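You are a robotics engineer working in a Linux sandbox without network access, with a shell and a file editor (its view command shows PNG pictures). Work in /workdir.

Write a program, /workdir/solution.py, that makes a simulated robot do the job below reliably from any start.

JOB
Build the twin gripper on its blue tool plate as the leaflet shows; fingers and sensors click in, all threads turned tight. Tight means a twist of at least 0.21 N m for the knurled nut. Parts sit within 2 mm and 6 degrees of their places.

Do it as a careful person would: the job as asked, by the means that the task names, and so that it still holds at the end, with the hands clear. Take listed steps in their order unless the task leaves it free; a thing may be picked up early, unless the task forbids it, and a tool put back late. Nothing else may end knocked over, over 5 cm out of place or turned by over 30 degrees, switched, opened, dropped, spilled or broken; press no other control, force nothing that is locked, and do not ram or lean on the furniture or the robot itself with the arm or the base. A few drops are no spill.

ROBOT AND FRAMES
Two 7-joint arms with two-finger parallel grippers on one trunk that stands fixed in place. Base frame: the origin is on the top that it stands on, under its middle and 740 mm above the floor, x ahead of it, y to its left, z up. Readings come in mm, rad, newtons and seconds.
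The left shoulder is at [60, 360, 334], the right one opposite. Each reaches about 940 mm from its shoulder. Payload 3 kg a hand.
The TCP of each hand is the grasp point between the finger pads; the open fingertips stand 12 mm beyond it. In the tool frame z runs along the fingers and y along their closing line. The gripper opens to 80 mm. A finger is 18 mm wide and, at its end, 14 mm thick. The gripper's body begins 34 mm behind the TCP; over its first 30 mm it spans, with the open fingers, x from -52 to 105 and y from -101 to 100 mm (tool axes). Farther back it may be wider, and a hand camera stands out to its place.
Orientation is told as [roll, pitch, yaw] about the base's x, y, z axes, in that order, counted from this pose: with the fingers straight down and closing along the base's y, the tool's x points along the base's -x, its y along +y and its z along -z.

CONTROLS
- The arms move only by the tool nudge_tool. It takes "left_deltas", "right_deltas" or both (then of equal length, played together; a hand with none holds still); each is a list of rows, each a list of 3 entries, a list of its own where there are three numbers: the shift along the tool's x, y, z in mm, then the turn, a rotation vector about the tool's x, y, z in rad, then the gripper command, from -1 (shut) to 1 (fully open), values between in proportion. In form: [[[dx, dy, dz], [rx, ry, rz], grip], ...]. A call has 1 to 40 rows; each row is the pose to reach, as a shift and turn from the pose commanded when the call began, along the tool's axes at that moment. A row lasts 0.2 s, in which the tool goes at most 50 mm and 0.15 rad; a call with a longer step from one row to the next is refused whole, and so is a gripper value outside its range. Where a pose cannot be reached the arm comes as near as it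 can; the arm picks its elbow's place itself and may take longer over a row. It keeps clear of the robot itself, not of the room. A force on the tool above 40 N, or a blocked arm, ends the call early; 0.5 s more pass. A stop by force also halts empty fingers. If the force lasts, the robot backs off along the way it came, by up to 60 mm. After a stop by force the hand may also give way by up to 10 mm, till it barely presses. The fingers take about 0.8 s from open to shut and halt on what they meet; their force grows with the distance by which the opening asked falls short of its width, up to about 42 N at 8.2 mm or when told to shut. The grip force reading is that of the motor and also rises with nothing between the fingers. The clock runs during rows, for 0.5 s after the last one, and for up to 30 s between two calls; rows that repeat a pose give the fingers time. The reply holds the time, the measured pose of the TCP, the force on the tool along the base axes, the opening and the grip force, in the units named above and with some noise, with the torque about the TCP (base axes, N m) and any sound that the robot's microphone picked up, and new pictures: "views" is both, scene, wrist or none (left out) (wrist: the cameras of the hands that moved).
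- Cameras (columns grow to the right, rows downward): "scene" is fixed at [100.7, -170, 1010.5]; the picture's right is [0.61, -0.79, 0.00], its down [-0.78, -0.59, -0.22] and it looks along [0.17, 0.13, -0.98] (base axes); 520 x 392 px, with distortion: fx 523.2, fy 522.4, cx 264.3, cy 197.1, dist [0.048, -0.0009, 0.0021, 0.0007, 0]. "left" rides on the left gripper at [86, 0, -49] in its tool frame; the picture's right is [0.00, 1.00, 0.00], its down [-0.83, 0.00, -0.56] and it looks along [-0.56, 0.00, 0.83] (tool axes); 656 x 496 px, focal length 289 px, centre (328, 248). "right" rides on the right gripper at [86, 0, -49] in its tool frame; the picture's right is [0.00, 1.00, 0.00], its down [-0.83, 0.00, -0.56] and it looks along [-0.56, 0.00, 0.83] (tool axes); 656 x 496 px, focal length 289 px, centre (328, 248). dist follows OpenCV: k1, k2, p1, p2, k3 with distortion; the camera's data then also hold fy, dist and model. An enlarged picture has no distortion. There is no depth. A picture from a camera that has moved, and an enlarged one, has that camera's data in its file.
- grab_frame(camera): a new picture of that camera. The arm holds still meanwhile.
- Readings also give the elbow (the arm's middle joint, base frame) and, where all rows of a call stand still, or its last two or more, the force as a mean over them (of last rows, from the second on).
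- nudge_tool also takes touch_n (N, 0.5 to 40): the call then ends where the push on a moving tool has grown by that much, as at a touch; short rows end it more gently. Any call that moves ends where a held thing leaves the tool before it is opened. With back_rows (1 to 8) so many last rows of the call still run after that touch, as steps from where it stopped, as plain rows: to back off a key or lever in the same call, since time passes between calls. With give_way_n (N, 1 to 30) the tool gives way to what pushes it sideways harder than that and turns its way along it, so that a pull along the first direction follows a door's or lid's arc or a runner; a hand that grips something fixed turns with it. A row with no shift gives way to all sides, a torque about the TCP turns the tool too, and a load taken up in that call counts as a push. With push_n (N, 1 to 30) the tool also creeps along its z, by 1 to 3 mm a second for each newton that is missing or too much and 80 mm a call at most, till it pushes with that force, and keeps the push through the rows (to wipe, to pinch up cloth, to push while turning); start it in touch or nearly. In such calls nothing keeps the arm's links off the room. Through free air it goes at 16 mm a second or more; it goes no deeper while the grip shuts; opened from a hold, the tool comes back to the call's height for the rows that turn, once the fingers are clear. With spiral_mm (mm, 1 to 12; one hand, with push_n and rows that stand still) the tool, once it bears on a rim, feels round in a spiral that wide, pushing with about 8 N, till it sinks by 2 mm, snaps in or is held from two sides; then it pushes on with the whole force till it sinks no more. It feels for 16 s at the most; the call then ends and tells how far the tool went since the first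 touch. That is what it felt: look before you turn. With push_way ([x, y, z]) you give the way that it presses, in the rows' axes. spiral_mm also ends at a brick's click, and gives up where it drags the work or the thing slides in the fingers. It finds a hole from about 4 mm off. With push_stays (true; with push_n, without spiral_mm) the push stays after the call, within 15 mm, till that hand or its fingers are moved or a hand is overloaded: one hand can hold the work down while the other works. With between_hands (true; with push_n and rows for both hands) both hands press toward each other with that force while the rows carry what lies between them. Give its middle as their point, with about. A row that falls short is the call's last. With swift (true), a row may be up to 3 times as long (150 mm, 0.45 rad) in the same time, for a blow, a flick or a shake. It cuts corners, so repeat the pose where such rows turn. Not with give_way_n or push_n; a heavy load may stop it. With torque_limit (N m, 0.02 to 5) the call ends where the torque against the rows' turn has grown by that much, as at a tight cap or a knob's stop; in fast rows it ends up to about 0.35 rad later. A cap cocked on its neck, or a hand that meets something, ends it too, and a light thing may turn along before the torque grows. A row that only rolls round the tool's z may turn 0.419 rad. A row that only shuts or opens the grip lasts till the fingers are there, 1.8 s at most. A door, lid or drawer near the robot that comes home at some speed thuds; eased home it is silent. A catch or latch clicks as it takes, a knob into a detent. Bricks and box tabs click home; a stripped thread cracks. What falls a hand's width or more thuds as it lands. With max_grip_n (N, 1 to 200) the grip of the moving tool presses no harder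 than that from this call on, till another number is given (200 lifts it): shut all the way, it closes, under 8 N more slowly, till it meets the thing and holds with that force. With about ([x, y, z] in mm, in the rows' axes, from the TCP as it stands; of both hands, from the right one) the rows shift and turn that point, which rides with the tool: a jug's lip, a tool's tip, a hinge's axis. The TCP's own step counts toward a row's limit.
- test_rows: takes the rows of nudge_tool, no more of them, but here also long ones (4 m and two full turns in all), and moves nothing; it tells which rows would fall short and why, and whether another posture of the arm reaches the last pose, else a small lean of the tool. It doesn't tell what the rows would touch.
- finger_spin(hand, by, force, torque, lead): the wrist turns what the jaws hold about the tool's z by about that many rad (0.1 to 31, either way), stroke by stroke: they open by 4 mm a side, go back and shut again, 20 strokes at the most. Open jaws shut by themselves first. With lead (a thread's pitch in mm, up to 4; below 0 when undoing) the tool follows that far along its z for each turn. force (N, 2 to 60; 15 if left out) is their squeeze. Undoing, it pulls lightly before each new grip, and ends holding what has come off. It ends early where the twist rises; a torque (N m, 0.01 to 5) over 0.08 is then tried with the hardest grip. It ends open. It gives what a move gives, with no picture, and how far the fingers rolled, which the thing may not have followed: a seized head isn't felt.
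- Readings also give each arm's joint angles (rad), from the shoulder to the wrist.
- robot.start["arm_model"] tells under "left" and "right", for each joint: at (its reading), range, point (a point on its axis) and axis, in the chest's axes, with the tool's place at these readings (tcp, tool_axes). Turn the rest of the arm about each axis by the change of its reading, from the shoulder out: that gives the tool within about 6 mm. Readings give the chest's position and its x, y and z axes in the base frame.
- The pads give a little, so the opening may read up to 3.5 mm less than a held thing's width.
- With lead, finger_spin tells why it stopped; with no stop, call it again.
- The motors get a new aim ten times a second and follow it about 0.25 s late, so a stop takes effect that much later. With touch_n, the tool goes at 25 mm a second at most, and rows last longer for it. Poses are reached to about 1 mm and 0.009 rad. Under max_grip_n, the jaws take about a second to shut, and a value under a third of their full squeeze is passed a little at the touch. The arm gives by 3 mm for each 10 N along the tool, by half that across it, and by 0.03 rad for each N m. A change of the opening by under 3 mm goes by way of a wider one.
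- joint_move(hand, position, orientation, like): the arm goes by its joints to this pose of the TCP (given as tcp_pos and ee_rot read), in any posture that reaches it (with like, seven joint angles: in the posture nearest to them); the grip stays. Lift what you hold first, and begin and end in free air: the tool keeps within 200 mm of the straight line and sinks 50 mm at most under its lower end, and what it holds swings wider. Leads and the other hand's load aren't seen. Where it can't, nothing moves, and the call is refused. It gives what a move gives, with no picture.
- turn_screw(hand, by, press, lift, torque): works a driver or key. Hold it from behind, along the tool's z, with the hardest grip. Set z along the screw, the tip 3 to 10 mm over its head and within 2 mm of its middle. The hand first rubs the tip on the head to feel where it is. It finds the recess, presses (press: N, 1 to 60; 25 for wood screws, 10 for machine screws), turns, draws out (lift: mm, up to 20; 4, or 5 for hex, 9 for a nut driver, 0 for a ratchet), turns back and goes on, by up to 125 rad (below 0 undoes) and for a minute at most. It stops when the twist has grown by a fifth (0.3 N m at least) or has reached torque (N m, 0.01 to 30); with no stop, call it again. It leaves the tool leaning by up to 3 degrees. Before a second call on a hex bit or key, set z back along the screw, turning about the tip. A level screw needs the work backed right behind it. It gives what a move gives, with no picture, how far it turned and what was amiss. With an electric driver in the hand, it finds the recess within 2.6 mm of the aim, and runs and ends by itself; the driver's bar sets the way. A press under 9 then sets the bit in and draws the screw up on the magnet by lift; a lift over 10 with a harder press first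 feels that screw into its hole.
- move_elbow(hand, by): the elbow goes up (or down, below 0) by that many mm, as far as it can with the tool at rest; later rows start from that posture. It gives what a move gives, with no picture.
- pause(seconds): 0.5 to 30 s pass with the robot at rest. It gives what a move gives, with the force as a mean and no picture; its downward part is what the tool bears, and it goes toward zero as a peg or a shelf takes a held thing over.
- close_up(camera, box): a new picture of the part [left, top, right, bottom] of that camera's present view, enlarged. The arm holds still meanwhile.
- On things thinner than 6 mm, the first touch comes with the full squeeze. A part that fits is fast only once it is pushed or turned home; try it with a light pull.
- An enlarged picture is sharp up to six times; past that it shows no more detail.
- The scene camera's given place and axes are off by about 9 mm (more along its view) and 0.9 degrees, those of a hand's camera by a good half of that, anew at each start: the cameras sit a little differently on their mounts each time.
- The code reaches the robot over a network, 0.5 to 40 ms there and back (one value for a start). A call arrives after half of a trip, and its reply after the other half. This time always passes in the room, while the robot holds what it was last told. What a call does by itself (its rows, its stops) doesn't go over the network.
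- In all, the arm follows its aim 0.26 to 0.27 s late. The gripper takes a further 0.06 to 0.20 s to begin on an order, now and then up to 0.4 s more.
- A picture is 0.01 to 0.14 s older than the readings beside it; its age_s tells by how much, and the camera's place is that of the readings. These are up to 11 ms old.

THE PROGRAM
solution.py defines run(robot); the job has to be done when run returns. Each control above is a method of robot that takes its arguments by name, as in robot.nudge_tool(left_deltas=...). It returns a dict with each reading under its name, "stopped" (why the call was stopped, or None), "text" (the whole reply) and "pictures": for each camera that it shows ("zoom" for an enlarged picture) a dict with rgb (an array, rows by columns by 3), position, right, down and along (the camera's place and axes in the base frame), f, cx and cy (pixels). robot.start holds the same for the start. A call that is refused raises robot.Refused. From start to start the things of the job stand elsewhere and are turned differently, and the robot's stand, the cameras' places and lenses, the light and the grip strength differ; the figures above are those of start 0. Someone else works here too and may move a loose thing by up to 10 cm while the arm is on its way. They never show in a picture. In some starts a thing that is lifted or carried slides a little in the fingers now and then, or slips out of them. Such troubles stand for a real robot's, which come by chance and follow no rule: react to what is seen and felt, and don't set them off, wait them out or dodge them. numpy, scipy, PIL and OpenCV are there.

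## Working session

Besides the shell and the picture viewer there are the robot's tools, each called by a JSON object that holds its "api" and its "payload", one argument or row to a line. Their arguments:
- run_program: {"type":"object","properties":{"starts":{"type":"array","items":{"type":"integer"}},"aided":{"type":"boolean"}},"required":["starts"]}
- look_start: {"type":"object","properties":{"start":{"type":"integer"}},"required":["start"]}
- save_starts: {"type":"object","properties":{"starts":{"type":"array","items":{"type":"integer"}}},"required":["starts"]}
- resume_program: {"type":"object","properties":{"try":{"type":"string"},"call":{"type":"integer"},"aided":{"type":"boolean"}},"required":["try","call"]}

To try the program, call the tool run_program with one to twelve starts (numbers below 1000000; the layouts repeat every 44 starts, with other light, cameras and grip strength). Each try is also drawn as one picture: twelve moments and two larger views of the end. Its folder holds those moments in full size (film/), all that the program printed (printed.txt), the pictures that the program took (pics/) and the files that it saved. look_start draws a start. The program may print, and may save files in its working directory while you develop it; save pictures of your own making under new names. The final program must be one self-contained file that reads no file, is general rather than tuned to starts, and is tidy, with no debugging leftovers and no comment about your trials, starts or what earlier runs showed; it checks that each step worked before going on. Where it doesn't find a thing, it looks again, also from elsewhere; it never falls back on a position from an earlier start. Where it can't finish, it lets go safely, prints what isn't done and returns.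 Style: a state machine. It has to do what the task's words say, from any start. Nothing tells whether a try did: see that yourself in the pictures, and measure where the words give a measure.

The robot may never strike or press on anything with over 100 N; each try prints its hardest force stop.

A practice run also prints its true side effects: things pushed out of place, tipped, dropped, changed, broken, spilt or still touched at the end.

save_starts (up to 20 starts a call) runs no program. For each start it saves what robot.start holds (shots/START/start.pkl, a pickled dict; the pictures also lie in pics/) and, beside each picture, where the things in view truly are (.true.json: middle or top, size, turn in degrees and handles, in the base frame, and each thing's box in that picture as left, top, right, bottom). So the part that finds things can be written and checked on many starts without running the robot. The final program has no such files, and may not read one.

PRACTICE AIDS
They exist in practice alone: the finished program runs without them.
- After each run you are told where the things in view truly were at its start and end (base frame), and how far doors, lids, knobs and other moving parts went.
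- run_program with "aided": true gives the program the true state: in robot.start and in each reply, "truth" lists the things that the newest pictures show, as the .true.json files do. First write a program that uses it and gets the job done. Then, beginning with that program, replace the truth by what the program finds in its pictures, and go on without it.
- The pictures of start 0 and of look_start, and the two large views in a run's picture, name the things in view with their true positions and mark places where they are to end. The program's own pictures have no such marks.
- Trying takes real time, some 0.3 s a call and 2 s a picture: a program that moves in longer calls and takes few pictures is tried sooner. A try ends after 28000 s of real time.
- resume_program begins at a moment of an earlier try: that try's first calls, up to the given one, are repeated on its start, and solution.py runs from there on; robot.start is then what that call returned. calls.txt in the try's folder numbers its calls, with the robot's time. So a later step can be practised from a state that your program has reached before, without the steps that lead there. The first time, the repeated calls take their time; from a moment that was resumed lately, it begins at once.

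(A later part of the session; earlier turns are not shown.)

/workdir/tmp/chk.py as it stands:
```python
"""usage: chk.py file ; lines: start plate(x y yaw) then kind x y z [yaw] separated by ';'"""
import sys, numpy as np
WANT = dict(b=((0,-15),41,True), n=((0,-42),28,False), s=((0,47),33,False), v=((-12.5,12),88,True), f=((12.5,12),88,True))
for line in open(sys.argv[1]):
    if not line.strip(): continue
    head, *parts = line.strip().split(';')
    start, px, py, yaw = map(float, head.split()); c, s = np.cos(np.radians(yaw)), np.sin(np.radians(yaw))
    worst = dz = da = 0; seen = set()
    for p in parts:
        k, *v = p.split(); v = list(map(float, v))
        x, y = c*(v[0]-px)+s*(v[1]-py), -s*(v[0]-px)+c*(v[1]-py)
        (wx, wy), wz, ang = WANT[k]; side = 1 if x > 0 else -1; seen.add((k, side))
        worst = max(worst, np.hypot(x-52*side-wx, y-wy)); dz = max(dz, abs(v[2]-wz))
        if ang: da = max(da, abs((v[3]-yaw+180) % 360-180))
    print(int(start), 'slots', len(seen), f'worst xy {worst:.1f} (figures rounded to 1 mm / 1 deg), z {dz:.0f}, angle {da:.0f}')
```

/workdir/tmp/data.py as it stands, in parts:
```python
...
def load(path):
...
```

```bash
cd /workdir/tmp; cat > e041.txt <<'EOF'
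1016 280 -219 -98;b 273 -165 41 -98;b 257 -268 41 -99;n 231 -264 28;v 286 -259 88 -98;f 282 -284 88 -98;s 335 -174 33;n 247 -161 28;v 301 -157 88 -99;f 298 -182 88 -97;s 319 -277 33
1017 417 -74 81;b 425 -128 41 81;b 441 -26 41 81;n 467 -30 28;v 396 -136 88 82;f 400 -112 88 82;s 363 -119 33;n 451 -132 28;v 412 -34 88 81;f 416 -9 88 81;s 379 -16 33
1018 301 -108 -89;b 285 -57 41 -89;b 287 -161 41 -89;n 258 -57 28;v 314 -148 88 -89;f 312 -69 88 -89;s 349 -159 33;n 260 -161 28;v 312 -44 88 -88;f 314 -173 88 -88;s 347 -55 33
1019 226 132 -18;b 271 102 41 -18;b 172 133 41 -18;n 164 108 28;v 168 163 88 -18;f 292 124 88 -18;s 191 192 33;n 263 76 28;v 268 132 88 -19;f 192 155 88 -18;s 290 161 33
1020 335 -69 -97;b 314 -120 41 -96;b 326 -16 41 -97;n 287 -116 28;v 354 -7 88 -97;f 340 -135 88 -96;s 387 -23 33;n 299 -13 28;v 343 -110 88 -97;f 351 -32 88 -97;s 376 -126 33
1021 420 95 87;b 438 146 41 87;b 433 43 41 87;n 460 41 28;v 405 32 88 87;f 412 160 88 87;s 371 46 33;n 465 145 28;v 411 135 88 88;f 406 57 88 87;s 376 150 33
1022 233 -22 21;b 287 -18 41 21;b 190 -55 41 21;n 297 -43 28;v 266 3 88 22;f 289 12 88 21;s 265 40 33;n 200 -80 28;v 169 -35 88 21;f 192 -26 88 20;s 168 3 33
1023 347 -42 -95;b 328 -93 41 -95;b 337 12 41 -95;n 301 -90 28;v 356 -83 88 -96;f 363 -3 88 -95;s 389 -98 33;n 311 14 28;v 365 22 88 -94;f 353 -108 88 -96;s 399 6 33
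EOF
python chk.py e041.txt; cd ..
python - <<'EOF'
import pickle, glob, numpy as np
for f in sorted(glob.glob('runs/038_*/log.pkl')):
    log = pickle.load(open(f,'rb')); out=[]; pos=None
    for i,(name, kw, r, tag) in enumerate(log):
        if not isinstance(r, dict): continue
        if tag=='tighten' and 'torque_limit' in kw:
            side = 'left' if 'left_deltas' in kw else 'right'
            pos = np.array(r[side+'_tcp_pos'])
            def rel(seq):
                for n,k,rr,t in seq:
                    if isinstance(rr,dict) and n=='grab_frame' and rr.get('truth'):
                        nuts=[t for t in rr['truth'] if t['name']=='knurled nut' and np.linalg.norm((np.array(t['centre'])-pos)[:2])<20]
                        pl=[t for t in rr['truth'] if t['name']=='tool plate']
                        if nuts and pl: return nuts[0]['yaw']-pl[0]['yaw']
            a,b=rel(log[i::-1]),rel(log[i:])
            out.append(f"{'stop' if 'torque grew' in (r['stopped'] or '') else '-'}:{(b-a+180)%360-180:.0f}")
            last=r['stopped'] or ''
    print(f[5:17], ' '.join(out))
print(last)
EOF
```

```text
1016 slots 10 worst xy 1.5 (figures rounded to 1 mm / 1 deg), z 0, angle 1
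1017 slots 10 worst xy 1.5 (figures rounded to 1 mm / 1 deg), z 0, angle 1
1018 slots 10 worst xy 0.8 (figures rounded to 1 mm / 1 deg), z 0, angle 1
1019 slots 10 worst xy 1.1 (figures rounded to 1 mm / 1 deg), z 0, angle 1
1020 slots 10 worst xy 1.2 (figures rounded to 1 mm / 1 deg), z 0, angle 1
1021 slots 10 worst xy 1.0 (figures rounded to 1 mm / 1 deg), z 0, angle 1
1022 slots 10 worst xy 1.2 (figures rounded to 1 mm / 1 deg), z 0, angle 1
1023 slots 10 worst xy 1.4 (figures rounded to 1 mm / 1 deg), z 0, angle 1
038_start497 -:-13 stop:-1 stop:0 stop:-9 stop:0
038_start500 stop:-24 stop:-1 stop:-9 stop:0
038_start510 stop:-11 stop:0 -:-9 stop:-2 stop:0
038_start520 stop:-7 stop:-4 stop:-10 stop:0
038_start530 stop:-16 stop:-1 stop:-10 stop:0
038_start541 stop:-11 stop:-1 -:-18 stop:-2 stop:-1
stopped in row 8 (left hand): the torque grew by the amount asked; the commanded pose is now the measured one
```

{"api": "run_program", "payload": {
  "starts": [1024,1025,1026,1027,1028,1029,1030]
}}

```text
start 1024: the program ran to its end; ended at 1110 s after 546 calls; force stops 0; side effects: none; picture: runs/042_start1024/film.png
truly, at the start (base frame, mm): tool plate middle [347.0, -25.0, 14.0], turned 103.0 degrees; centring bush middle [156.0, -66.0, 10.0], turned -153.0 degrees; gripper body middle [404.0, 175.0, 29.0], turned 53.0 degrees; centring bush middle [192.0, -210.0, 10.0], turned -24.0 degrees; gripper body middle [200.0, 85.0, 29.0], turned 35.0 degrees; knurled nut middle [172.0, 199.0, 8.0], turned -131.0 degrees; vee finger middle [335.0, -158.0, 27.0], turned -57.0 degrees; flat finger middle [404.0, -407.0, 27.0], turned 2.0 degrees; sleeve sensor middle [342.0, -243.0, 36.0], turned 26.0 degrees; knurled nut middle [220.0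, 2.0, 8.0], turned -125.0 degrees; vee finger middle [392.0, -203.0, 27.0], turned -63.0 degrees; flat finger middle [137.0, -233.0, 27.0], turned -68.0 degrees; sleeve sensor middle [405.0, -367.0, 29.0], turned -85.0 degrees; leaflet middle [598.0, 40.0, 133.0], turned -94.0 degrees
truly, at the end (base frame, mm): tool plate middle [352.0, -31.0, 14.0], turned 99.0 degrees; gripper body middle [359.0, 23.0, 41.0], turned 99.0 degrees; gripper body middle [375.0, -80.0, 41.0], turned 99.0 degrees; knurled nut middle [385.0, 27.0, 28.0], turned 58.0 degrees; vee finger middle [334.0, 6.0, 88.0], turned 99.0 degrees; flat finger middle [330.0, 31.0, 88.0], turned 99.0 degrees; sleeve sensor middle [313.0, -89.0, 33.0], turned 140.0 degrees; knurled nut middle [401.0, -76.0, 28.0], turned 156.0 degrees; vee finger middle [350.0, -96.0, 88.0], turned 99.0 degrees; flat finger middle [346.0, -72.0, 88.0], turned 99.0 degrees; sleeve sensor middle [298.0, 13.0, 33.0], turned 40.0 degrees; guide bridge middle [440.0, 630.0, 19.0], turned -90.0 degrees; leaflet middle [623.0, 630.0, 133.0], turned -90.0 degrees; aluminium sleeve middle [337.0, 425.0, 39.0], turned 90.0 degrees; copper sleeve middle [293.0, 425.0, 39.0], turned 90.0 degrees; copper sleeve middle [337.0, 385.0, 39.0], turned 90.0 degrees
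deliver: stopped (right hand): the held thing left the tool; the commanded pose is now the measured one
deliver: stopped (right hand): the held thing left the tool; the commanded pose is now the measured one

start 1025: the program ran to its end; ended at 984 s after 472 calls; force stops 0; side effects: none; picture: runs/042_start1025/film.png
truly, at the start (base frame, mm): tool plate middle [138.0, -182.0, 14.0], turned -148.0 degrees; centring bush middle [138.0, 141.0, 10.0], turned 172.0 degrees; gripper body middle [175.0, 76.0, 29.0], turned -105.0 degrees; centring bush middle [357.0, -60.0, 10.0], turned -173.0 degrees; gripper body middle [470.0, 95.0, 29.0], turned 179.0 degrees; knurled nut middle [181.0, -36.0, 8.0], turned 159.0 degrees; vee finger middle [419.0, -442.0, 27.0], turned -161.0 degrees; flat finger middle [314.0, -522.0, 27.0], turned -124.0 degrees; sleeve sensor middle [451.0, -317.0, 29.0], turned -71.0 degrees; knurled nut middle [430.0, 5.0, 8.0], turned 120.0 degrees; vee finger middle [315.0, -91.0, 27.0], turned 137.0 degrees; flat finger middle [241.0, -490.0, 27.0], turned -112.0 degrees; sleeve sensor middle [386.0, -244.0, 29.0], turned -156.0 degrees; leaflet middle [617.0, -167.0, 133.0], turned -90.0 degrees
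truly, at the end (base frame, mm): tool plate middle [224.0, -181.0, 14.0], turned -165.0 degrees; gripper body middle [271.0, -154.0, 41.0], turned -165.0 degrees; gripper body middle [170.0, -180.0, 41.0], turned -165.0 degrees; knurled nut middle [163.0, -154.0, 28.0], turned -170.0 degrees; vee finger middle [189.0, -203.0, 88.0], turned -165.0 degrees; flat finger middle [165.0, -210.0, 88.0], turned -165.0 degrees; sleeve sensor middle [186.0, -240.0, 33.0], turned -161.0 degrees; knurled nut middle [263.0, -127.0, 28.0], turned 17.0 degrees; vee finger middle [290.0, -176.0, 88.0], turned -165.0 degrees; flat finger middle [266.0, -183.0, 88.0], turned -165.0 degrees; sleeve sensor middle [287.0, -213.0, 33.0], turned 42.0 degrees; guide bridge middle [440.0, 530.0, 19.0], turned -90.0 degrees; leaflet middle [623.0, 530.0, 133.0], turned -90.0 degrees

start 1026: the program ran to its end; ended at 909 s after 473 calls; force stops 0; side effects: none; picture: runs/042_start1026/film.png
truly, at the start (base frame, mm): tool plate middle [353.0, -53.0, 14.0], turned -133.0 degrees; centring bush middle [539.0, 188.0, 10.0], turned -54.0 degrees; gripper body middle [138.0, -13.0, 29.0], turned 46.0 degrees; centring bush middle [468.0, 163.0, 10.0], turned -98.0 degrees; gripper body middle [159.0, 116.0, 29.0], turned -166.0 degrees; knurled nut middle [464.0, 106.0, 8.0], turned 21.0 degrees; vee finger middle [373.0, -196.0, 8.0], turned 111.0 degrees; flat finger middle [115.0, -219.0, 27.0], turned 134.0 degrees; sleeve sensor middle [125.0, -136.0, 29.0], turned -43.0 degrees; knurled nut middle [366.0, 164.0, 8.0], turned 97.0 degrees; vee finger middle [214.0, -52.0, 27.0], turned -138.0 degrees; flat finger middle [264.0, 95.0, 27.0], turned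 152.0 degrees; sleeve sensor middle [170.0, -218.0, 29.0], turned -147.0 degrees; leaflet middle [618.0, -79.0, 133.0], turned -90.0 degrees
truly, at the end (base frame, mm): tool plate middle [349.0, -55.0, 14.0], turned -135.0 degrees; gripper body middle [302.0, -82.0, 41.0], turned -135.0 degrees; gripper body middle [376.0, -8.0, 41.0], turned -135.0 degrees; knurled nut middle [283.0, -62.0, 28.0], turned -82.0 degrees; vee finger middle [403.0, -18.0, 88.0], turned -135.0 degrees; flat finger middle [312.0, -109.0, 88.0], turned -135.0 degrees; sleeve sensor middle [346.0, -125.0, 33.0], turned 32.0 degrees; knurled nut middle [356.0, 11.0, 28.0], turned 86.0 degrees; vee finger middle [330.0, -92.0, 88.0], turned -134.0 degrees; flat finger middle [386.0, -36.0, 88.0], turned -135.0 degrees; sleeve sensor middle [419.0, -52.0, 33.0], turned 123.0 degrees; guide bridge middle [440.0, 630.0, 19.0], turned -90.0 degrees; leaflet middle [623.0, 630.0, 133.0], turned -90.0 degrees

start 1027: the program ran to its end; ended at 802 s after 428 calls; force stops 0; side effects: none; picture: runs/042_start1027/film.png
truly, at the start (base frame, mm): tool plate middle [309.0, 22.0, 14.0], turned 178.0 degrees; centring bush middle [273.0, -100.0, 10.0], turned 39.0 degrees; gripper body middle [391.0, 208.0, 29.0], turned 144.0 degrees; centring bush middle [221.0, -164.0, 10.0], turned -135.0 degrees; gripper body middle [121.0, 117.0, 29.0], turned -93.0 degrees; knurled nut middle [246.0, 143.0, 8.0], turned -105.0 degrees; vee finger middle [429.0, 110.0, 27.0], turned -107.0 degrees; flat finger middle [368.0, -204.0, 27.0], turned -18.0 degrees; sleeve sensor middle [171.0, -329.0, 29.0], turned 178.0 degrees; knurled nut middle [364.0, 296.0, 8.0],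 turned 149.0 degrees; vee finger middle [230.0, -127.0, 27.0], turned 50.0 degrees; flat finger middle [178.0, -274.0, 27.0], turned 10.0 degrees; sleeve sensor middle [109.0, -156.0, 29.0], turned -140.0 degrees; leaflet middle [611.0, -43.0, 133.0], turned -92.0 degrees; copper sleeve middle [337.0, 385.0, 39.0], turned 90.0 degrees; aluminium sleeve middle [337.0, 425.0, 39.0], turned 90.0 degrees
truly, at the end (base frame, mm): tool plate middle [307.0, 16.0, 14.0], turned 177.0 degrees; gripper body middle [360.0, 29.0, 41.0], turned 177.0 degrees; gripper body middle [256.0, 34.0, 41.0], turned 177.0 degrees; knurled nut middle [361.0, 56.0, 28.0], turned -136.0 degrees; vee finger middle [268.0, 7.0, 88.0], turned 178.0 degrees; flat finger middle [243.0, 8.0, 88.0], turned 176.0 degrees; sleeve sensor middle [253.0, -28.0, 33.0], turned -170.0 degrees; knurled nut middle [257.0, 61.0, 28.0], turned 29.0 degrees; vee finger middle [371.0, 1.0, 88.0], turned 178.0 degrees; flat finger middle [346.0, 2.0, 88.0], turned 177.0 degrees; sleeve sensor middle [357.0, -33.0, 33.0], turned 97.0 degrees; guide bridge middle [440.0, 630.0, 19.0], turned -90.0 degrees; leaflet middle [624.0, 630.0, 133.0], turned -90.0 degrees; aluminium sleeve middle [337.0, 425.0, 39.0], turned 90.0 degrees; copper sleeve middle [293.0, 425.0, 39.0], turned 90.0 degrees; copper sleeve middle [337.0, 385.0, 39.0], turned 90.0 degrees

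start 1028: the program ran to its end; ended at 849 s after 420 calls; force stops 0; side effects: none; picture: runs/042_start1028/film.png
truly, at the start (base frame, mm): tool plate middle [302.0, -119.0, 14.0], turned 167.0 degrees; centring bush middle [442.0, 13.0, 10.0], turned 150.0 degrees; gripper body middle [342.0, 155.0, 29.0], turned -110.0 degrees; centring bush middle [399.0, 51.0, 10.0], turned -88.0 degrees; gripper body middle [303.0, 22.0, 29.0], turned 25.0 degrees; knurled nut middle [404.0, 261.0, 8.0], turned -95.0 degrees; vee finger middle [234.0, 44.0, 27.0], turned 20.0 degrees; flat finger middle [500.0, -383.0, 27.0], turned 65.0 degrees; sleeve sensor middle [219.0, -328.0, 8.0], turned 101.0 degrees; knurled nut middle [457.0, 136.0, 8.0], turned 103.0 degrees; vee finger middle [237.0, 90.0, 27.0], turned -133.0 degrees; flat finger middle [430.0, -200.0, 27.0], turned 94.0 degrees; sleeve sensor middle [152.0, -182.0, 29.0], turned -55.0 degrees; leaflet middle [607.0, -28.0, 133.0], turned -93.0 degrees; copper sleeve middle [337.0, 385.0, 39.0], turned 90.0 degrees; aluminium sleeve middle [293.0, 385.0, 39.0], turned 90.0 degrees
truly, at the end (base frame, mm): tool plate middle [298.0, -120.0, 14.0], turned 167.0 degrees; gripper body middle [352.0, -118.0, 41.0], turned 167.0 degrees; gripper body middle [251.0, -93.0, 41.0], turned 167.0 degrees; knurled nut middle [359.0, -91.0, 28.0], turned 180.0 degrees; vee finger middle [257.0, -122.0, 88.0], turned 167.0 degrees; flat finger middle [334.0, -141.0, 88.0], turned 166.0 degrees; sleeve sensor middle [338.0, -178.0, 33.0], turned -78.0 degrees; knurled nut middle [258.0, -67.0, 28.0], turned -43.0 degrees; vee finger middle [358.0, -147.0, 88.0], turned 167.0 degrees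; flat finger middle [233.0, -116.0, 88.0], turned 166.0 degrees; sleeve sensor middle [237.0, -154.0, 33.0], turned 157.0 degrees; guide bridge middle [440.0, 630.0, 19.0], turned -90.0 degrees; leaflet middle [623.0, 630.0, 133.0], turned -90.0 degrees; aluminium sleeve middle [337.0, 425.0, 39.0], turned 90.0 degrees; copper sleeve middle [293.0, 425.0, 39.0], turned 90.0 degrees; copper sleeve middle [337.0, 385.0, 39.0], turned 90.0 degrees

start 1029: the program ran to its end; ended at 1296 s after 648 calls; force stops 0; side effects: none; picture: runs/042_start1029/film.png
truly, at the start (base frame, mm): tool plate middle [369.0, -63.0, 14.0], turned 9.0 degrees; centring bush middle [244.0, 6.0, 10.0], turned -78.0 degrees; gripper body middle [431.0, 160.0, 29.0], turned 4.0 degrees; centring bush middle [481.0, 197.0, 10.0], turned -32.0 degrees; gripper body middle [338.0, 202.0, 29.0], turned -156.0 degrees; knurled nut middle [211.0, -188.0, 8.0], turned 12.0 degrees; vee finger middle [342.0, -382.0, 27.0], turned -73.0 degrees; flat finger middle [393.0, -176.0, 27.0], turned -78.0 degrees; sleeve sensor middle [272.0, -390.0, 29.0], turned -43.0 degrees; knurled nut middle [311.0, 82.0, 8.0], turned -42.0 degrees; vee finger middle [536.0, -296.0, 27.0], turned 17.0 degrees; flat finger middle [177.0, -380.0, 27.0], turned 101.0 degrees; sleeve sensor middle [419.0, -320.0, 29.0], turned -124.0 degrees; leaflet middle [611.0, 8.0, 133.0], turned -90.0 degrees; copper sleeve middle [337.0, 385.0, 39.0], turned 90.0 degrees
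truly, at the end (base frame, mm): tool plate middle [363.0, -64.0, 14.0], turned 7.0 degrees; gripper body middle [313.0, -85.0, 41.0], turned 7.0 degrees; gripper body middle [416.0, -73.0, 41.0], turned 7.0 degrees; knurled nut middle [419.0, -100.0, 28.0], turned 81.0 degrees; vee finger middle [297.0, -59.0, 88.0], turned 6.0 degrees; flat finger middle [322.0, -56.0, 88.0], turned 7.0 degrees; sleeve sensor middle [409.0, -11.0, 33.0], turned -162.0 degrees; knurled nut middle [316.0, -111.0, 28.0], turned -93.0 degrees; vee finger middle [401.0, -48.0, 88.0], turned 6.0 degrees; flat finger middle [426.0, -45.0, 88.0], turned 7.0 degrees; sleeve sensor middle [306.0, -23.0, 33.0], turned -103.0 degrees; aluminium sleeve middle [337.0, 425.0, 39.0], turned 90.0 degrees; copper sleeve middle [293.0, 425.0, 39.0], turned 90.0 degrees; copper sleeve middle [337.0, 385.0, 39.0], turned 90.0 degrees; aluminium sleeve middle [293.0, 385.0, 39.0], turned 90.0 degrees
grip: the fingers did not get the centring bush
deliver: the sleeve sensor is not in the fingers
deliver: stopped (right hand): the held thing left the tool; the commanded pose is now the measured one
deliver: the vee finger is not in the fingers
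deliver: the flat finger is not in the fingers

start 1030: the program ran to its end; ended at 890 s after 462 calls; force stops 0; side effects: none; picture: runs/042_start1030/film.png
truly, at the start (base frame, mm): tool plate middle [324.0, -43.0, 14.0], turned -86.0 degrees; centring bush middle [312.0, -163.0, 10.0], turned -150.0 degrees; gripper body middle [176.0, -71.0, 29.0], turned 107.0 degrees; centring bush middle [446.0, -24.0, 10.0], turned 67.0 degrees; gripper body middle [262.0, 238.0, 29.0], turned -27.0 degrees; knurled nut middle [302.0, 336.0, 8.0], turned -86.0 degrees; vee finger middle [181.0, -289.0, 27.0], turned -88.0 degrees; flat finger middle [476.0, -116.0, 27.0], turned 21.0 degrees; knurled nut middle [206.0, 72.0, 8.0], turned -78.0 degrees; vee finger middle [252.0, -171.0, 27.0], turned 179.0 degrees; flat finger middle [362.0, -196.0, 27.0], turned -87.0 degrees; sleeve sensor middle [365.0, -294.0, 29.0], turned -172.0 degrees; leaflet middle [613.0, -50.0, 133.0], turned -91.0 degrees
truly, at the end (base frame, mm): tool plate middle [323.0, -34.0, 14.0], turned -93.0 degrees; gripper body middle [311.0, 18.0, 41.0], turned -93.0 degrees; gripper body middle [306.0, -86.0, 41.0], turned -93.0 degrees; knurled nut middle [279.0, -84.0, 28.0], turned 170.0 degrees; vee finger middle [338.0, 30.0, 88.0], turned -92.0 degrees; flat finger middle [332.0, -99.0, 88.0], turned -92.0 degrees; sleeve sensor middle [368.0, -88.0, 33.0], turned 152.0 degrees; knurled nut middle [284.0, 19.0, 28.0], turned -78.0 degrees; vee finger middle [334.0, -74.0, 88.0], turned -93.0 degrees; flat finger middle [337.0, 5.0, 88.0], turned -93.0 degrees; sleeve sensor middle [373.0, 16.0, 33.0], turned 111.0 degrees; guide bridge middle [440.0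, 630.0, 19.0], turned -90.0 degrees; leaflet middle [623.0, 630.0, 133.0], turned -90.0 degrees; aluminium sleeve middle [337.0, 425.0, 39.0], turned 90.0 degrees; copper sleeve middle [293.0, 425.0, 39.0], turned 90.0 degrees; copper sleeve middle [337.0, 385.0, 39.0], turned 90.0 degrees
deliver: the gripper body is not in the fingers
```

```bash
cd /workdir/tmp; md5sum ../solution.py; cat > e042.txt <<'EOF'
1024 352 -31 99;b 359 23 41 99;b 375 -80 41 99;n 385 27 28;v 334 6 88 99;f 330 31 88 99;s 313 -89 33;n 401 -76 28;v 350 -96 88 99;f 346 -72 88 99;s 298 13 33
1025 224 -181 -165;b 271 -154 41 -165;b 170 -180 41 -165;n 163 -154 28;v 189 -203 88 -165;f 165 -210 88 -165;s 186 -240 33;n 263 -127 28;v 290 -176 88 -165;f 266 -183 88 -165;s 287 -213 33
1026 349 -55 -135;b 302 -82 41 -135;b 376 -8 41 -135;n 283 -62 28;v 403 -18 88 -135;f 312 -109 88 -135;s 346 -125 33;n 356 11 28;v 330 -92 88 -134;f 386 -36 88 -135;s 419 -52 33
1027 307 16 177;b 360 29 41 177;b 256 34 41 177;n 361 56 28;v 268 7 88 178;f 243 8 88 176;s 253 -28 33;n 257 61 28;v 371 1 88 178;f 346 2 88 177;s 357 -33 33
1028 298 -120 167;b 352 -118 41 167;b 251 -93 41 167;n 359 -91 28;v 257 -122 88 167;f 334 -141 88 166;s 338 -178 33;n 258 -67 28;v 358 -147 88 167;f 233 -116 88 166;s 237 -154 33
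1029 363 -64 7;b 313 -85 41 7;b 416 -73 41 7;n 419 -100 28;v 297 -59 88 6;f 322 -56 88 7;s 409 -11 33;n 316 -111 28;v 401 -48 88 6;f 426 -45 88 7;s 306 -23 33
1030 323 -34 -93;b 311 18 41 -93;b 306 -86 41 -93;n 279 -84 28;v 338 30 88 -92;f 332 -99 88 -92;s 368 -88 33;n 284 19 28;v 334 -74 88 -93;f 337 5 88 -93;s 373 16 33
EOF
python chk.py e042.txt; cd ..
```

```text
106ddc64e678bc078570d8bd12689976  ../solution.py
1024 slots 10 worst xy 1.0 (figures rounded to 1 mm / 1 deg), z 0, angle 0
1025 slots 10 worst xy 1.2 (figures rounded to 1 mm / 1 deg), z 0, angle 0
1026 slots 10 worst xy 0.9 (figures rounded to 1 mm / 1 deg), z 0, angle 1
1027 slots 10 worst xy 1.4 (figures rounded to 1 mm / 1 deg), z 0, angle 1
1028 slots 10 worst xy 1.3 (figures rounded to 1 mm / 1 deg), z 0, angle 1
1029 slots 10 worst xy 1.1 (figures rounded to 1 mm / 1 deg), z 0, angle 1
1030 slots 10 worst xy 1.1 (figures rounded to 1 mm / 1 deg), z 0, angle 1
```

{"api": "run_program", "payload": {
  "starts": [1031,1032,1033,1034,1035,1036,1037]
}}

```text
start 1031: the program ran to its end; ended at 992 s after 484 calls; force stops 0; side effects: none; picture: runs/043_start1031/film.png
truly, at the start (base frame, mm): tool plate middle [363.0, -502.0, 14.0], turned 87.0 degrees; centring bush middle [229.0, -322.0, 10.0], turned 100.0 degrees; gripper body middle [450.0, -81.0, 29.0], turned 121.0 degrees; centring bush middle [378.0, -202.0, 10.0], turned 99.0 degrees; gripper body middle [398.0, -284.0, 29.0], turned 21.0 degrees; knurled nut middle [431.0, -368.0, 8.0], turned -43.0 degrees; vee finger middle [100.0, -680.0, 27.0], turned 58.0 degrees; flat finger middle [173.0, -485.0, 27.0], turned 21.0 degrees; sleeve sensor middle [455.0, -528.0, 29.0], turned 3.0 degrees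; knurled nut middle [319.0, -249.0, 8.0], turned 170.0 degrees; vee finger middle [206.0, -529.0, 27.0], turned -78.0 degrees; flat finger middle [266.0, -318.0, 27.0], turned 103.0 degrees; sleeve sensor middle [254.0, -448.0, 29.0], turned 140.0 degrees; leaflet middle [624.0, 230.0, 133.0], turned -90.0 degrees; aluminium sleeve middle [293.0, -15.0, 39.0], turned 90.0 degrees; guide bridge middle [440.0, 230.0, 19.0], turned -90.0 degrees
truly, at the end (base frame, mm): tool plate middle [383.0, -516.0, 14.0], turned 69.0 degrees; centring bush middle [391.0, -463.0, 13.0], turned 92.0 degrees; gripper body middle [379.0, -570.0, 41.0], turned 69.0 degrees; centring bush middle [354.0, -561.0, 13.0], turned -134.0 degrees; gripper body middle [416.0, -473.0, 41.0], turned 69.0 degrees; knurled nut middle [404.0, -580.0, 28.0], turned -136.0 degrees; vee finger middle [349.0, -572.0, 88.0], turned 70.0 degrees; flat finger middle [358.0, -549.0, 88.0], turned 69.0 degrees; sleeve sensor middle [321.0, -548.0, 33.0], turned 177.0 degrees; knurled nut middle [441.0, -483.0, 28.0], turned -132.0 degrees; vee finger middle [386.0, -475.0, 88.0], turned 69.0 degrees; flat finger middle [395.0, -451.0, 88.0], turned 69.0 degrees; sleeve sensor middle [358.0, -451.0, 33.0], turned -16.0 degrees; leaflet middle [619.0, -489.0, 133.0], turned -89.0 degrees

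start 1032: the program ran to its end; ended at 905 s after 472 calls; force stops 0; side effects: none; picture: runs/043_start1032/film.png
truly, at the start (base frame, mm): tool plate middle [291.0, -106.0, 14.0], turned -96.0 degrees; centring bush middle [276.0, 64.0, 10.0], turned 13.0 degrees; gripper body middle [114.0, 73.0, 29.0], turned 139.0 degrees; centring bush middle [234.0, 44.0, 10.0], turned -90.0 degrees; gripper body middle [429.0, 53.0, 29.0], turned -30.0 degrees; knurled nut middle [248.0, 179.0, 8.0], turned 69.0 degrees; vee finger middle [335.0, -419.0, 27.0], turned -71.0 degrees; flat finger middle [180.0, -105.0, 27.0], turned 97.0 degrees; sleeve sensor middle [226.0, -282.0, 29.0], turned 77.0 degrees; knurled nut middle [129.0, -45.0, 8.0], turned -133.0 degrees; vee finger middle [171.0, -313.0, 27.0], turned -169.0 degrees; flat finger middle [380.0, -401.0, 27.0], turned 103.0 degrees; sleeve sensor middle [415.0, -86.0, 29.0], turned -56.0 degrees; leaflet middle [594.0, -145.0, 133.0], turned -87.0 degrees
truly, at the end (base frame, mm): tool plate middle [291.0, -106.0, 14.0], turned -98.0 degrees; gripper body middle [269.0, -156.0, 41.0], turned -98.0 degrees; gripper body middle [284.0, -53.0, 41.0], turned -98.0 degrees; knurled nut middle [257.0, -49.0, 28.0], turned 63.0 degrees; vee finger middle [298.0, -147.0, 88.0], turned -98.0 degrees; flat finger middle [309.0, -69.0, 88.0], turned -98.0 degrees; sleeve sensor middle [330.0, -164.0, 33.0], turned 24.0 degrees; knurled nut middle [242.0, -151.0, 28.0], turned 53.0 degrees; vee finger middle [313.0, -44.0, 88.0], turned -98.0 degrees; flat finger middle [294.0, -172.0, 88.0], turned -98.0 degrees; sleeve sensor middle [345.0, -61.0, 33.0], turned 86.0 degrees; guide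 bridge middle [440.0, 630.0, 19.0], turned -90.0 degrees; leaflet middle [623.0, 630.0, 133.0], turned -90.0 degrees; aluminium sleeve middle [337.0, 425.0, 39.0], turned 90.0 degrees; copper sleeve middle [293.0, 425.0, 39.0], turned 90.0 degrees; copper sleeve middle [337.0, 385.0, 39.0], turned 90.0 degrees

start 1033: the program ran to its end; ended at 1347 s after 635 calls; force stops 0; side effects: none; picture: runs/043_start1033/film.png
truly, at the start (base frame, mm): tool plate middle [252.0, -93.0, 14.0], turned -90.0 degrees; centring bush middle [344.0, -104.0, 10.0], turned -173.0 degrees; gripper body middle [122.0, -185.0, 29.0], turned -10.0 degrees; centring bush middle [403.0, -118.0, 10.0], turned 117.0 degrees; gripper body middle [384.0, 190.0, 29.0], turned 94.0 degrees; knurled nut middle [428.0, -57.0, 8.0], turned 93.0 degrees; vee finger middle [405.0, -394.0, 27.0], turned 107.0 degrees; flat finger middle [140.0, -98.0, 27.0], turned 10.0 degrees; sleeve sensor middle [143.0, -222.0, 8.0], turned -33.0 degrees; knurled nut middle [231.0, -238.0, 8.0], turned -109.0 degrees; vee finger middle [187.0, -233.0, 8.0], turned 155.0 degrees; flat finger middle [273.0, -434.0, 27.0], turned 83.0 degrees; sleeve sensor middle [402.0, -189.0, 29.0], turned 86.0 degrees; leaflet middle [574.0, -110.0, 133.0], turned -90.0 degrees
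truly, at the end (base frame, mm): tool plate middle [246.0, -88.0, 14.0], turned -94.0 degrees; gripper body middle [227.0, -139.0, 41.0], turned -94.0 degrees; gripper body middle [234.0, -35.0, 41.0], turned -94.0 degrees; knurled nut middle [207.0, -34.0, 28.0], turned -135.0 degrees; vee finger middle [262.0, -25.0, 88.0], turned -93.0 degrees; flat finger middle [253.0, -153.0, 88.0], turned -94.0 degrees; sleeve sensor middle [289.0, -143.0, 33.0], turned -105.0 degrees; knurled nut middle [200.0, -138.0, 28.0], turned 101.0 degrees; vee finger middle [255.0, -128.0, 88.0], turned -94.0 degrees; flat finger middle [260.0, -50.0, 88.0], turned -94.0 degrees; sleeve sensor middle [296.0, -40.0, 33.0], turned -128.0 degrees; leaflet middle [573.0, 580.0, 133.0], turned -90.0 degrees; aluminium sleeve middle [287.0, 375.0, 39.0], turned 90.0 degrees
grip: the fingers did not get the centring bush
deliver: the gripper body is not in the fingers
deliver: the vee finger is not in the fingers
deliver: the vee finger is not in the fingers

start 1034: the program ran to its end; ended at 836 s after 423 calls; force stops 0; side effects: none; picture: runs/043_start1034/film.png
truly, at the start (base frame, mm): tool plate middle [313.0, 81.0, 14.0], turned 85.0 degrees; centring bush middle [387.0, 236.0, 10.0], turned -53.0 degrees; gripper body middle [486.0, 187.0, 29.0], turned 82.0 degrees; centring bush middle [340.0, 231.0, 10.0], turned -175.0 degrees; gripper body middle [93.0, 214.0, 29.0], turned -39.0 degrees; knurled nut middle [416.0, -132.0, 8.0], turned -46.0 degrees; vee finger middle [264.0, -40.0, 27.0], turned -48.0 degrees; flat finger middle [311.0, -110.0, 27.0], turned 29.0 degrees; sleeve sensor middle [411.0, -328.0, 29.0], turned -21.0 degrees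; knurled nut middle [422.0, -46.0, 8.0], turned -79.0 degrees; vee finger middle [371.0, -193.0, 27.0], turned -82.0 degrees; flat finger middle [312.0, -55.0, 27.0], turned -36.0 degrees; sleeve sensor middle [121.0, -177.0, 29.0], turned -16.0 degrees; leaflet middle [608.0, -91.0, 133.0], turned -91.0 degrees; copper sleeve middle [337.0, 385.0, 39.0], turned 90.0 degrees; aluminium sleeve middle [337.0, 425.0, 39.0], turned 90.0 degrees
truly, at the end (base frame, mm): tool plate middle [313.0, 78.0, 14.0], turned 84.0 degrees; gripper body middle [334.0, 129.0, 41.0], turned 84.0 degrees; gripper body middle [323.0, 25.0, 41.0], turned 84.0 degrees; knurled nut middle [349.0, 22.0, 28.0], turned -138.0 degrees; vee finger middle [306.0, 120.0, 88.0], turned 84.0 degrees; flat finger middle [297.0, 41.0, 88.0], turned 84.0 degrees; sleeve sensor middle [261.0, 32.0, 33.0], turned 78.0 degrees; knurled nut middle [360.0, 126.0, 28.0], turned 19.0 degrees; vee finger middle [295.0, 16.0, 88.0], turned 86.0 degrees; flat finger middle [308.0, 144.0, 88.0], turned 85.0 degrees; sleeve sensor middle [272.0, 135.0, 33.0], turned 128.0 degrees; guide bridge middle [440.0, 630.0, 19.0], turned -90.0 degrees; leaflet middle [624.0, 630.0, 133.0], turned -90.0 degrees; aluminium sleeve middle [337.0, 425.0, 39.0], turned 90.0 degrees; copper sleeve middle [293.0, 425.0, 39.0], turned 90.0 degrees; copper sleeve middle [337.0, 385.0, 39.0], turned 90.0 degrees

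start 1035: the program ran to its end; ended at 1074 s after 551 calls; force stops 0; side effects: none; picture: runs/043_start1035/film.png
truly, at the start (base frame, mm): tool plate middle [305.0, -113.0, 14.0], turned 82.0 degrees; centring bush middle [155.0, -131.0, 10.0], turned 171.0 degrees; gripper body middle [149.0, -47.0, 29.0], turned 20.0 degrees; centring bush middle [409.0, 156.0, 10.0], turned 47.0 degrees; gripper body middle [300.0, 175.0, 29.0], turned 93.0 degrees; knurled nut middle [266.0, 63.0, 8.0], turned -73.0 degrees; vee finger middle [452.0, -249.0, 27.0], turned 98.0 degrees; flat finger middle [201.0, -420.0, 27.0], turned -57.0 degrees; sleeve sensor middle [386.0, -274.0, 29.0], turned -60.0 degrees; knurled nut middle [425.0, -62.0, 8.0], turned 114.0 degrees; vee finger middle [426.0, -360.0, 27.0], turned -126.0 degrees; flat finger middle [471.0, -70.0, 27.0], turned 123.0 degrees; sleeve sensor middle [478.0, -381.0, 29.0], turned 180.0 degrees; leaflet middle [605.0, -140.0, 133.0], turned -88.0 degrees
truly, at the end (base frame, mm): tool plate middle [298.0, -118.0, 14.0], turned 76.0 degrees; gripper body middle [301.0, -172.0, 41.0], turned 76.0 degrees; gripper body middle [325.0, -72.0, 41.0], turned 77.0 degrees; knurled nut middle [351.0, -78.0, 28.0], turned 140.0 degrees; vee finger middle [296.0, -78.0, 88.0], turned 76.0 degrees; flat finger middle [301.0, -53.0, 88.0], turned 77.0 degrees; sleeve sensor middle [240.0, -158.0, 33.0], turned 32.0 degrees; knurled nut middle [327.0, -179.0, 28.0], turned 72.0 degrees; vee finger middle [272.0, -178.0, 88.0], turned 76.0 degrees; flat finger middle [278.0, -154.0, 88.0], turned 77.0 degrees; sleeve sensor middle [264.0, -57.0, 33.0], turned 151.0 degrees; leaflet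 middle [623.0, 580.0, 133.0], turned -90.0 degrees; aluminium sleeve middle [337.0, 375.0, 39.0], turned 90.0 degrees; copper sleeve middle [293.0, 375.0, 39.0], turned 90.0 degrees
deliver: stopped (left hand): the held thing left the tool; the commanded pose is now the measured one
grip: the fingers did not reach the centring bush
grip: the fingers did not get the centring bush

start 1036: the program ran to its end; ended at 978 s after 528 calls; force stops 0; side effects: none; picture: runs/043_start1036/film.png
truly, at the start (base frame, mm): tool plate middle [301.0, -46.0, 14.0], turned -85.0 degrees; centring bush middle [366.0, 205.0, 10.0], turned -22.0 degrees; gripper body middle [313.0, 125.0, 29.0], turned 105.0 degrees; centring bush middle [444.0, -37.0, 10.0], turned 76.0 degrees; gripper body middle [115.0, -72.0, 29.0], turned -76.0 degrees; knurled nut middle [431.0, 18.0, 8.0], turned -59.0 degrees; vee finger middle [199.0, -169.0, 27.0], turned 14.0 degrees; flat finger middle [289.0, -381.0, 8.0], turned -6.0 degrees; sleeve sensor middle [400.0, -194.0, 29.0], turned 130.0 degrees; knurled nut middle [415.0, -97.0, 8.0], turned 66.0 degrees; vee finger middle [154.0, -232.0, 27.0], turned 66.0 degrees; flat finger middle [198.0, -71.0, 27.0], turned -164.0 degrees; sleeve sensor middle [223.0, -312.0, 29.0], turned 167.0 degrees; leaflet middle [624.0, -60.0, 133.0], turned -90.0 degrees
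truly, at the end (base frame, mm): tool plate middle [298.0, -48.0, 14.0], turned -87.0 degrees; gripper body middle [281.0, 3.0, 41.0], turned -87.0 degrees; gripper body middle [287.0, -101.0, 41.0], turned -87.0 degrees; knurled nut middle [254.0, 2.0, 28.0], turned 95.0 degrees; vee finger middle [307.0, 17.0, 88.0], turned -88.0 degrees; flat finger middle [309.0, -8.0, 88.0], turned -87.0 degrees; sleeve sensor middle [343.0, 7.0, 33.0], turned 43.0 degrees; knurled nut middle [259.0, -102.0, 28.0], turned -11.0 degrees; vee finger middle [313.0, -87.0, 88.0], turned -88.0 degrees; flat finger middle [314.0, -112.0, 88.0], turned -87.0 degrees; sleeve sensor middle [348.0, -97.0, 33.0], turned 153.0 degrees; leaflet middle [623.0, 630.0, 133.0], turned -90.0 degrees
deliver: the knurled nut is not in the fingers
deliver: the sleeve sensor is not in the fingers
insert: the flat finger does not go in
insert: the flat finger does not go in

start 1037: the program ran to its end; ended at 859 s after 448 calls; force stops 0; side effects: none; picture: runs/043_start1037/film.png
truly, at the start (base frame, mm): tool plate middle [361.0, -40.0, 14.0], turned 180.0 degrees; centring bush middle [307.0, 74.0, 10.0], turned 166.0 degrees; gripper body middle [143.0, -84.0, 29.0], turned -121.0 degrees; centring bush middle [423.0, -229.0, 10.0], turned 10.0 degrees; gripper body middle [183.0, 44.0, 29.0], turned -83.0 degrees; knurled nut middle [250.0, 128.0, 8.0], turned 32.0 degrees; vee finger middle [164.0, -226.0, 27.0], turned 7.0 degrees; flat finger middle [160.0, -444.0, 27.0], turned -106.0 degrees; sleeve sensor middle [232.0, -483.0, 29.0], turned -170.0 degrees; knurled nut middle [303.0, -262.0, 8.0], turned -97.0 degrees; vee finger middle [230.0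, -178.0, 27.0], turned -32.0 degrees; flat finger middle [349.0, -241.0, 27.0], turned -161.0 degrees; sleeve sensor middle [444.0, -183.0, 29.0], turned -118.0 degrees; leaflet middle [603.0, -139.0, 133.0], turned -87.0 degrees
truly, at the end (base frame, mm): tool plate middle [357.0, -43.0, 14.0], turned 178.0 degrees; gripper body middle [410.0, -30.0, 41.0], turned 178.0 degrees; gripper body middle [306.0, -26.0, 41.0], turned 177.0 degrees; knurled nut middle [411.0, -4.0, 28.0], turned -58.0 degrees; vee finger middle [421.0, -58.0, 88.0], turned 177.0 degrees; flat finger middle [293.0, -52.0, 88.0], turned 177.0 degrees; sleeve sensor middle [303.0, -88.0, 33.0], turned 127.0 degrees; knurled nut middle [307.0, 1.0, 28.0], turned -133.0 degrees; vee finger middle [318.0, -53.0, 88.0], turned 178.0 degrees; flat finger middle [396.0, -57.0, 88.0], turned 178.0 degrees; sleeve sensor middle [407.0, -93.0, 33.0], turned -61.0 degrees; guide bridge middle [440.0, 530.0, 19.0], turned -90.0 degrees; leaflet middle [623.0, 530.0, 133.0], turned -90.0 degrees
insert: the centring bush is not in the fingers
```

```bash
cd /workdir/tmp; cat > e043.txt <<'EOF'
1031 383 -516 69;b 379 -570 41 69;b 416 -473 41 69;n 404 -580 28;v 349 -572 88 70;f 358 -549 88 69;s 321 -548 33;n 441 -483 28;v 386 -475 88 69;f 395 -451 88 69;s 358 -451 33
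1032 291 -106 -98;b 269 -156 41 -98;b 284 -53 41 -98;n 257 -49 28;v 298 -147 88 -98;f 309 -69 88 -98;s 330 -164 33;n 242 -151 28;v 313 -44 88 -98;f 294 -172 88 -98;s 345 -61 33
1033 246 -88 -94;b 227 -139 41 -94;b 234 -35 41 -94;n 207 -34 28;v 262 -25 88 -93;f 253 -153 88 -94;s 289 -143 33;n 200 -138 28;v 255 -128 88 -94;f 260 -50 88 -94;s 296 -40 33
1034 313 78 84;b 334 129 41 84;b 323 25 41 84;n 349 22 28;v 306 120 88 84;f 297 41 88 84;s 261 32 33;n 360 126 28;v 295 16 88 86;f 308 144 88 85;s 272 135 33
1035 298 -118 76;b 301 -172 41 76;b 325 -72 41 77;n 351 -78 28;v 296 -78 88 76;f 301 -53 88 77;s 240 -158 33;n 327 -179 28;v 272 -178 88 76;f 278 -154 88 77;s 264 -57 33
1036 298 -48 -87;b 281 3 41 -87;b 287 -101 41 -87;n 254 2 28;v 307 17 88 -88;f 309 -8 88 -87;s 343 7 33;n 259 -102 28;v 313 -87 88 -88;f 314 -112 88 -87;s 348 -97 33
1037 357 -43 178;b 410 -30 41 178;b 306 -26 41 177;n 411 -4 28;v 421 -58 88 177;f 293 -52 88 177;s 303 -88 33;n 307 1 28;v 318 -53 88 178;f 396 -57 88 178;s 407 -93 33
EOF
python chk.py e043.txt; cd ..
```

```text
1031 slots 10 worst xy 0.6 (figures rounded to 1 mm / 1 deg), z 0, angle 1
1032 slots 10 worst xy 1.2 (figures rounded to 1 mm / 1 deg), z 0, angle 0
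1033 slots 10 worst xy 1.2 (figures rounded to 1 mm / 1 deg), z 0, angle 1
1034 slots 10 worst xy 1.7 (figures rounded to 1 mm / 1 deg), z 0, angle 2
1035 slots 10 worst xy 1.3 (figures rounded to 1 mm / 1 deg), z 0, angle 1
1036 slots 10 worst xy 1.3 (figures rounded to 1 mm / 1 deg), z 0, angle 1
1037 slots 10 worst xy 1.3 (figures rounded to 1 mm / 1 deg), z 0, angle 1
```

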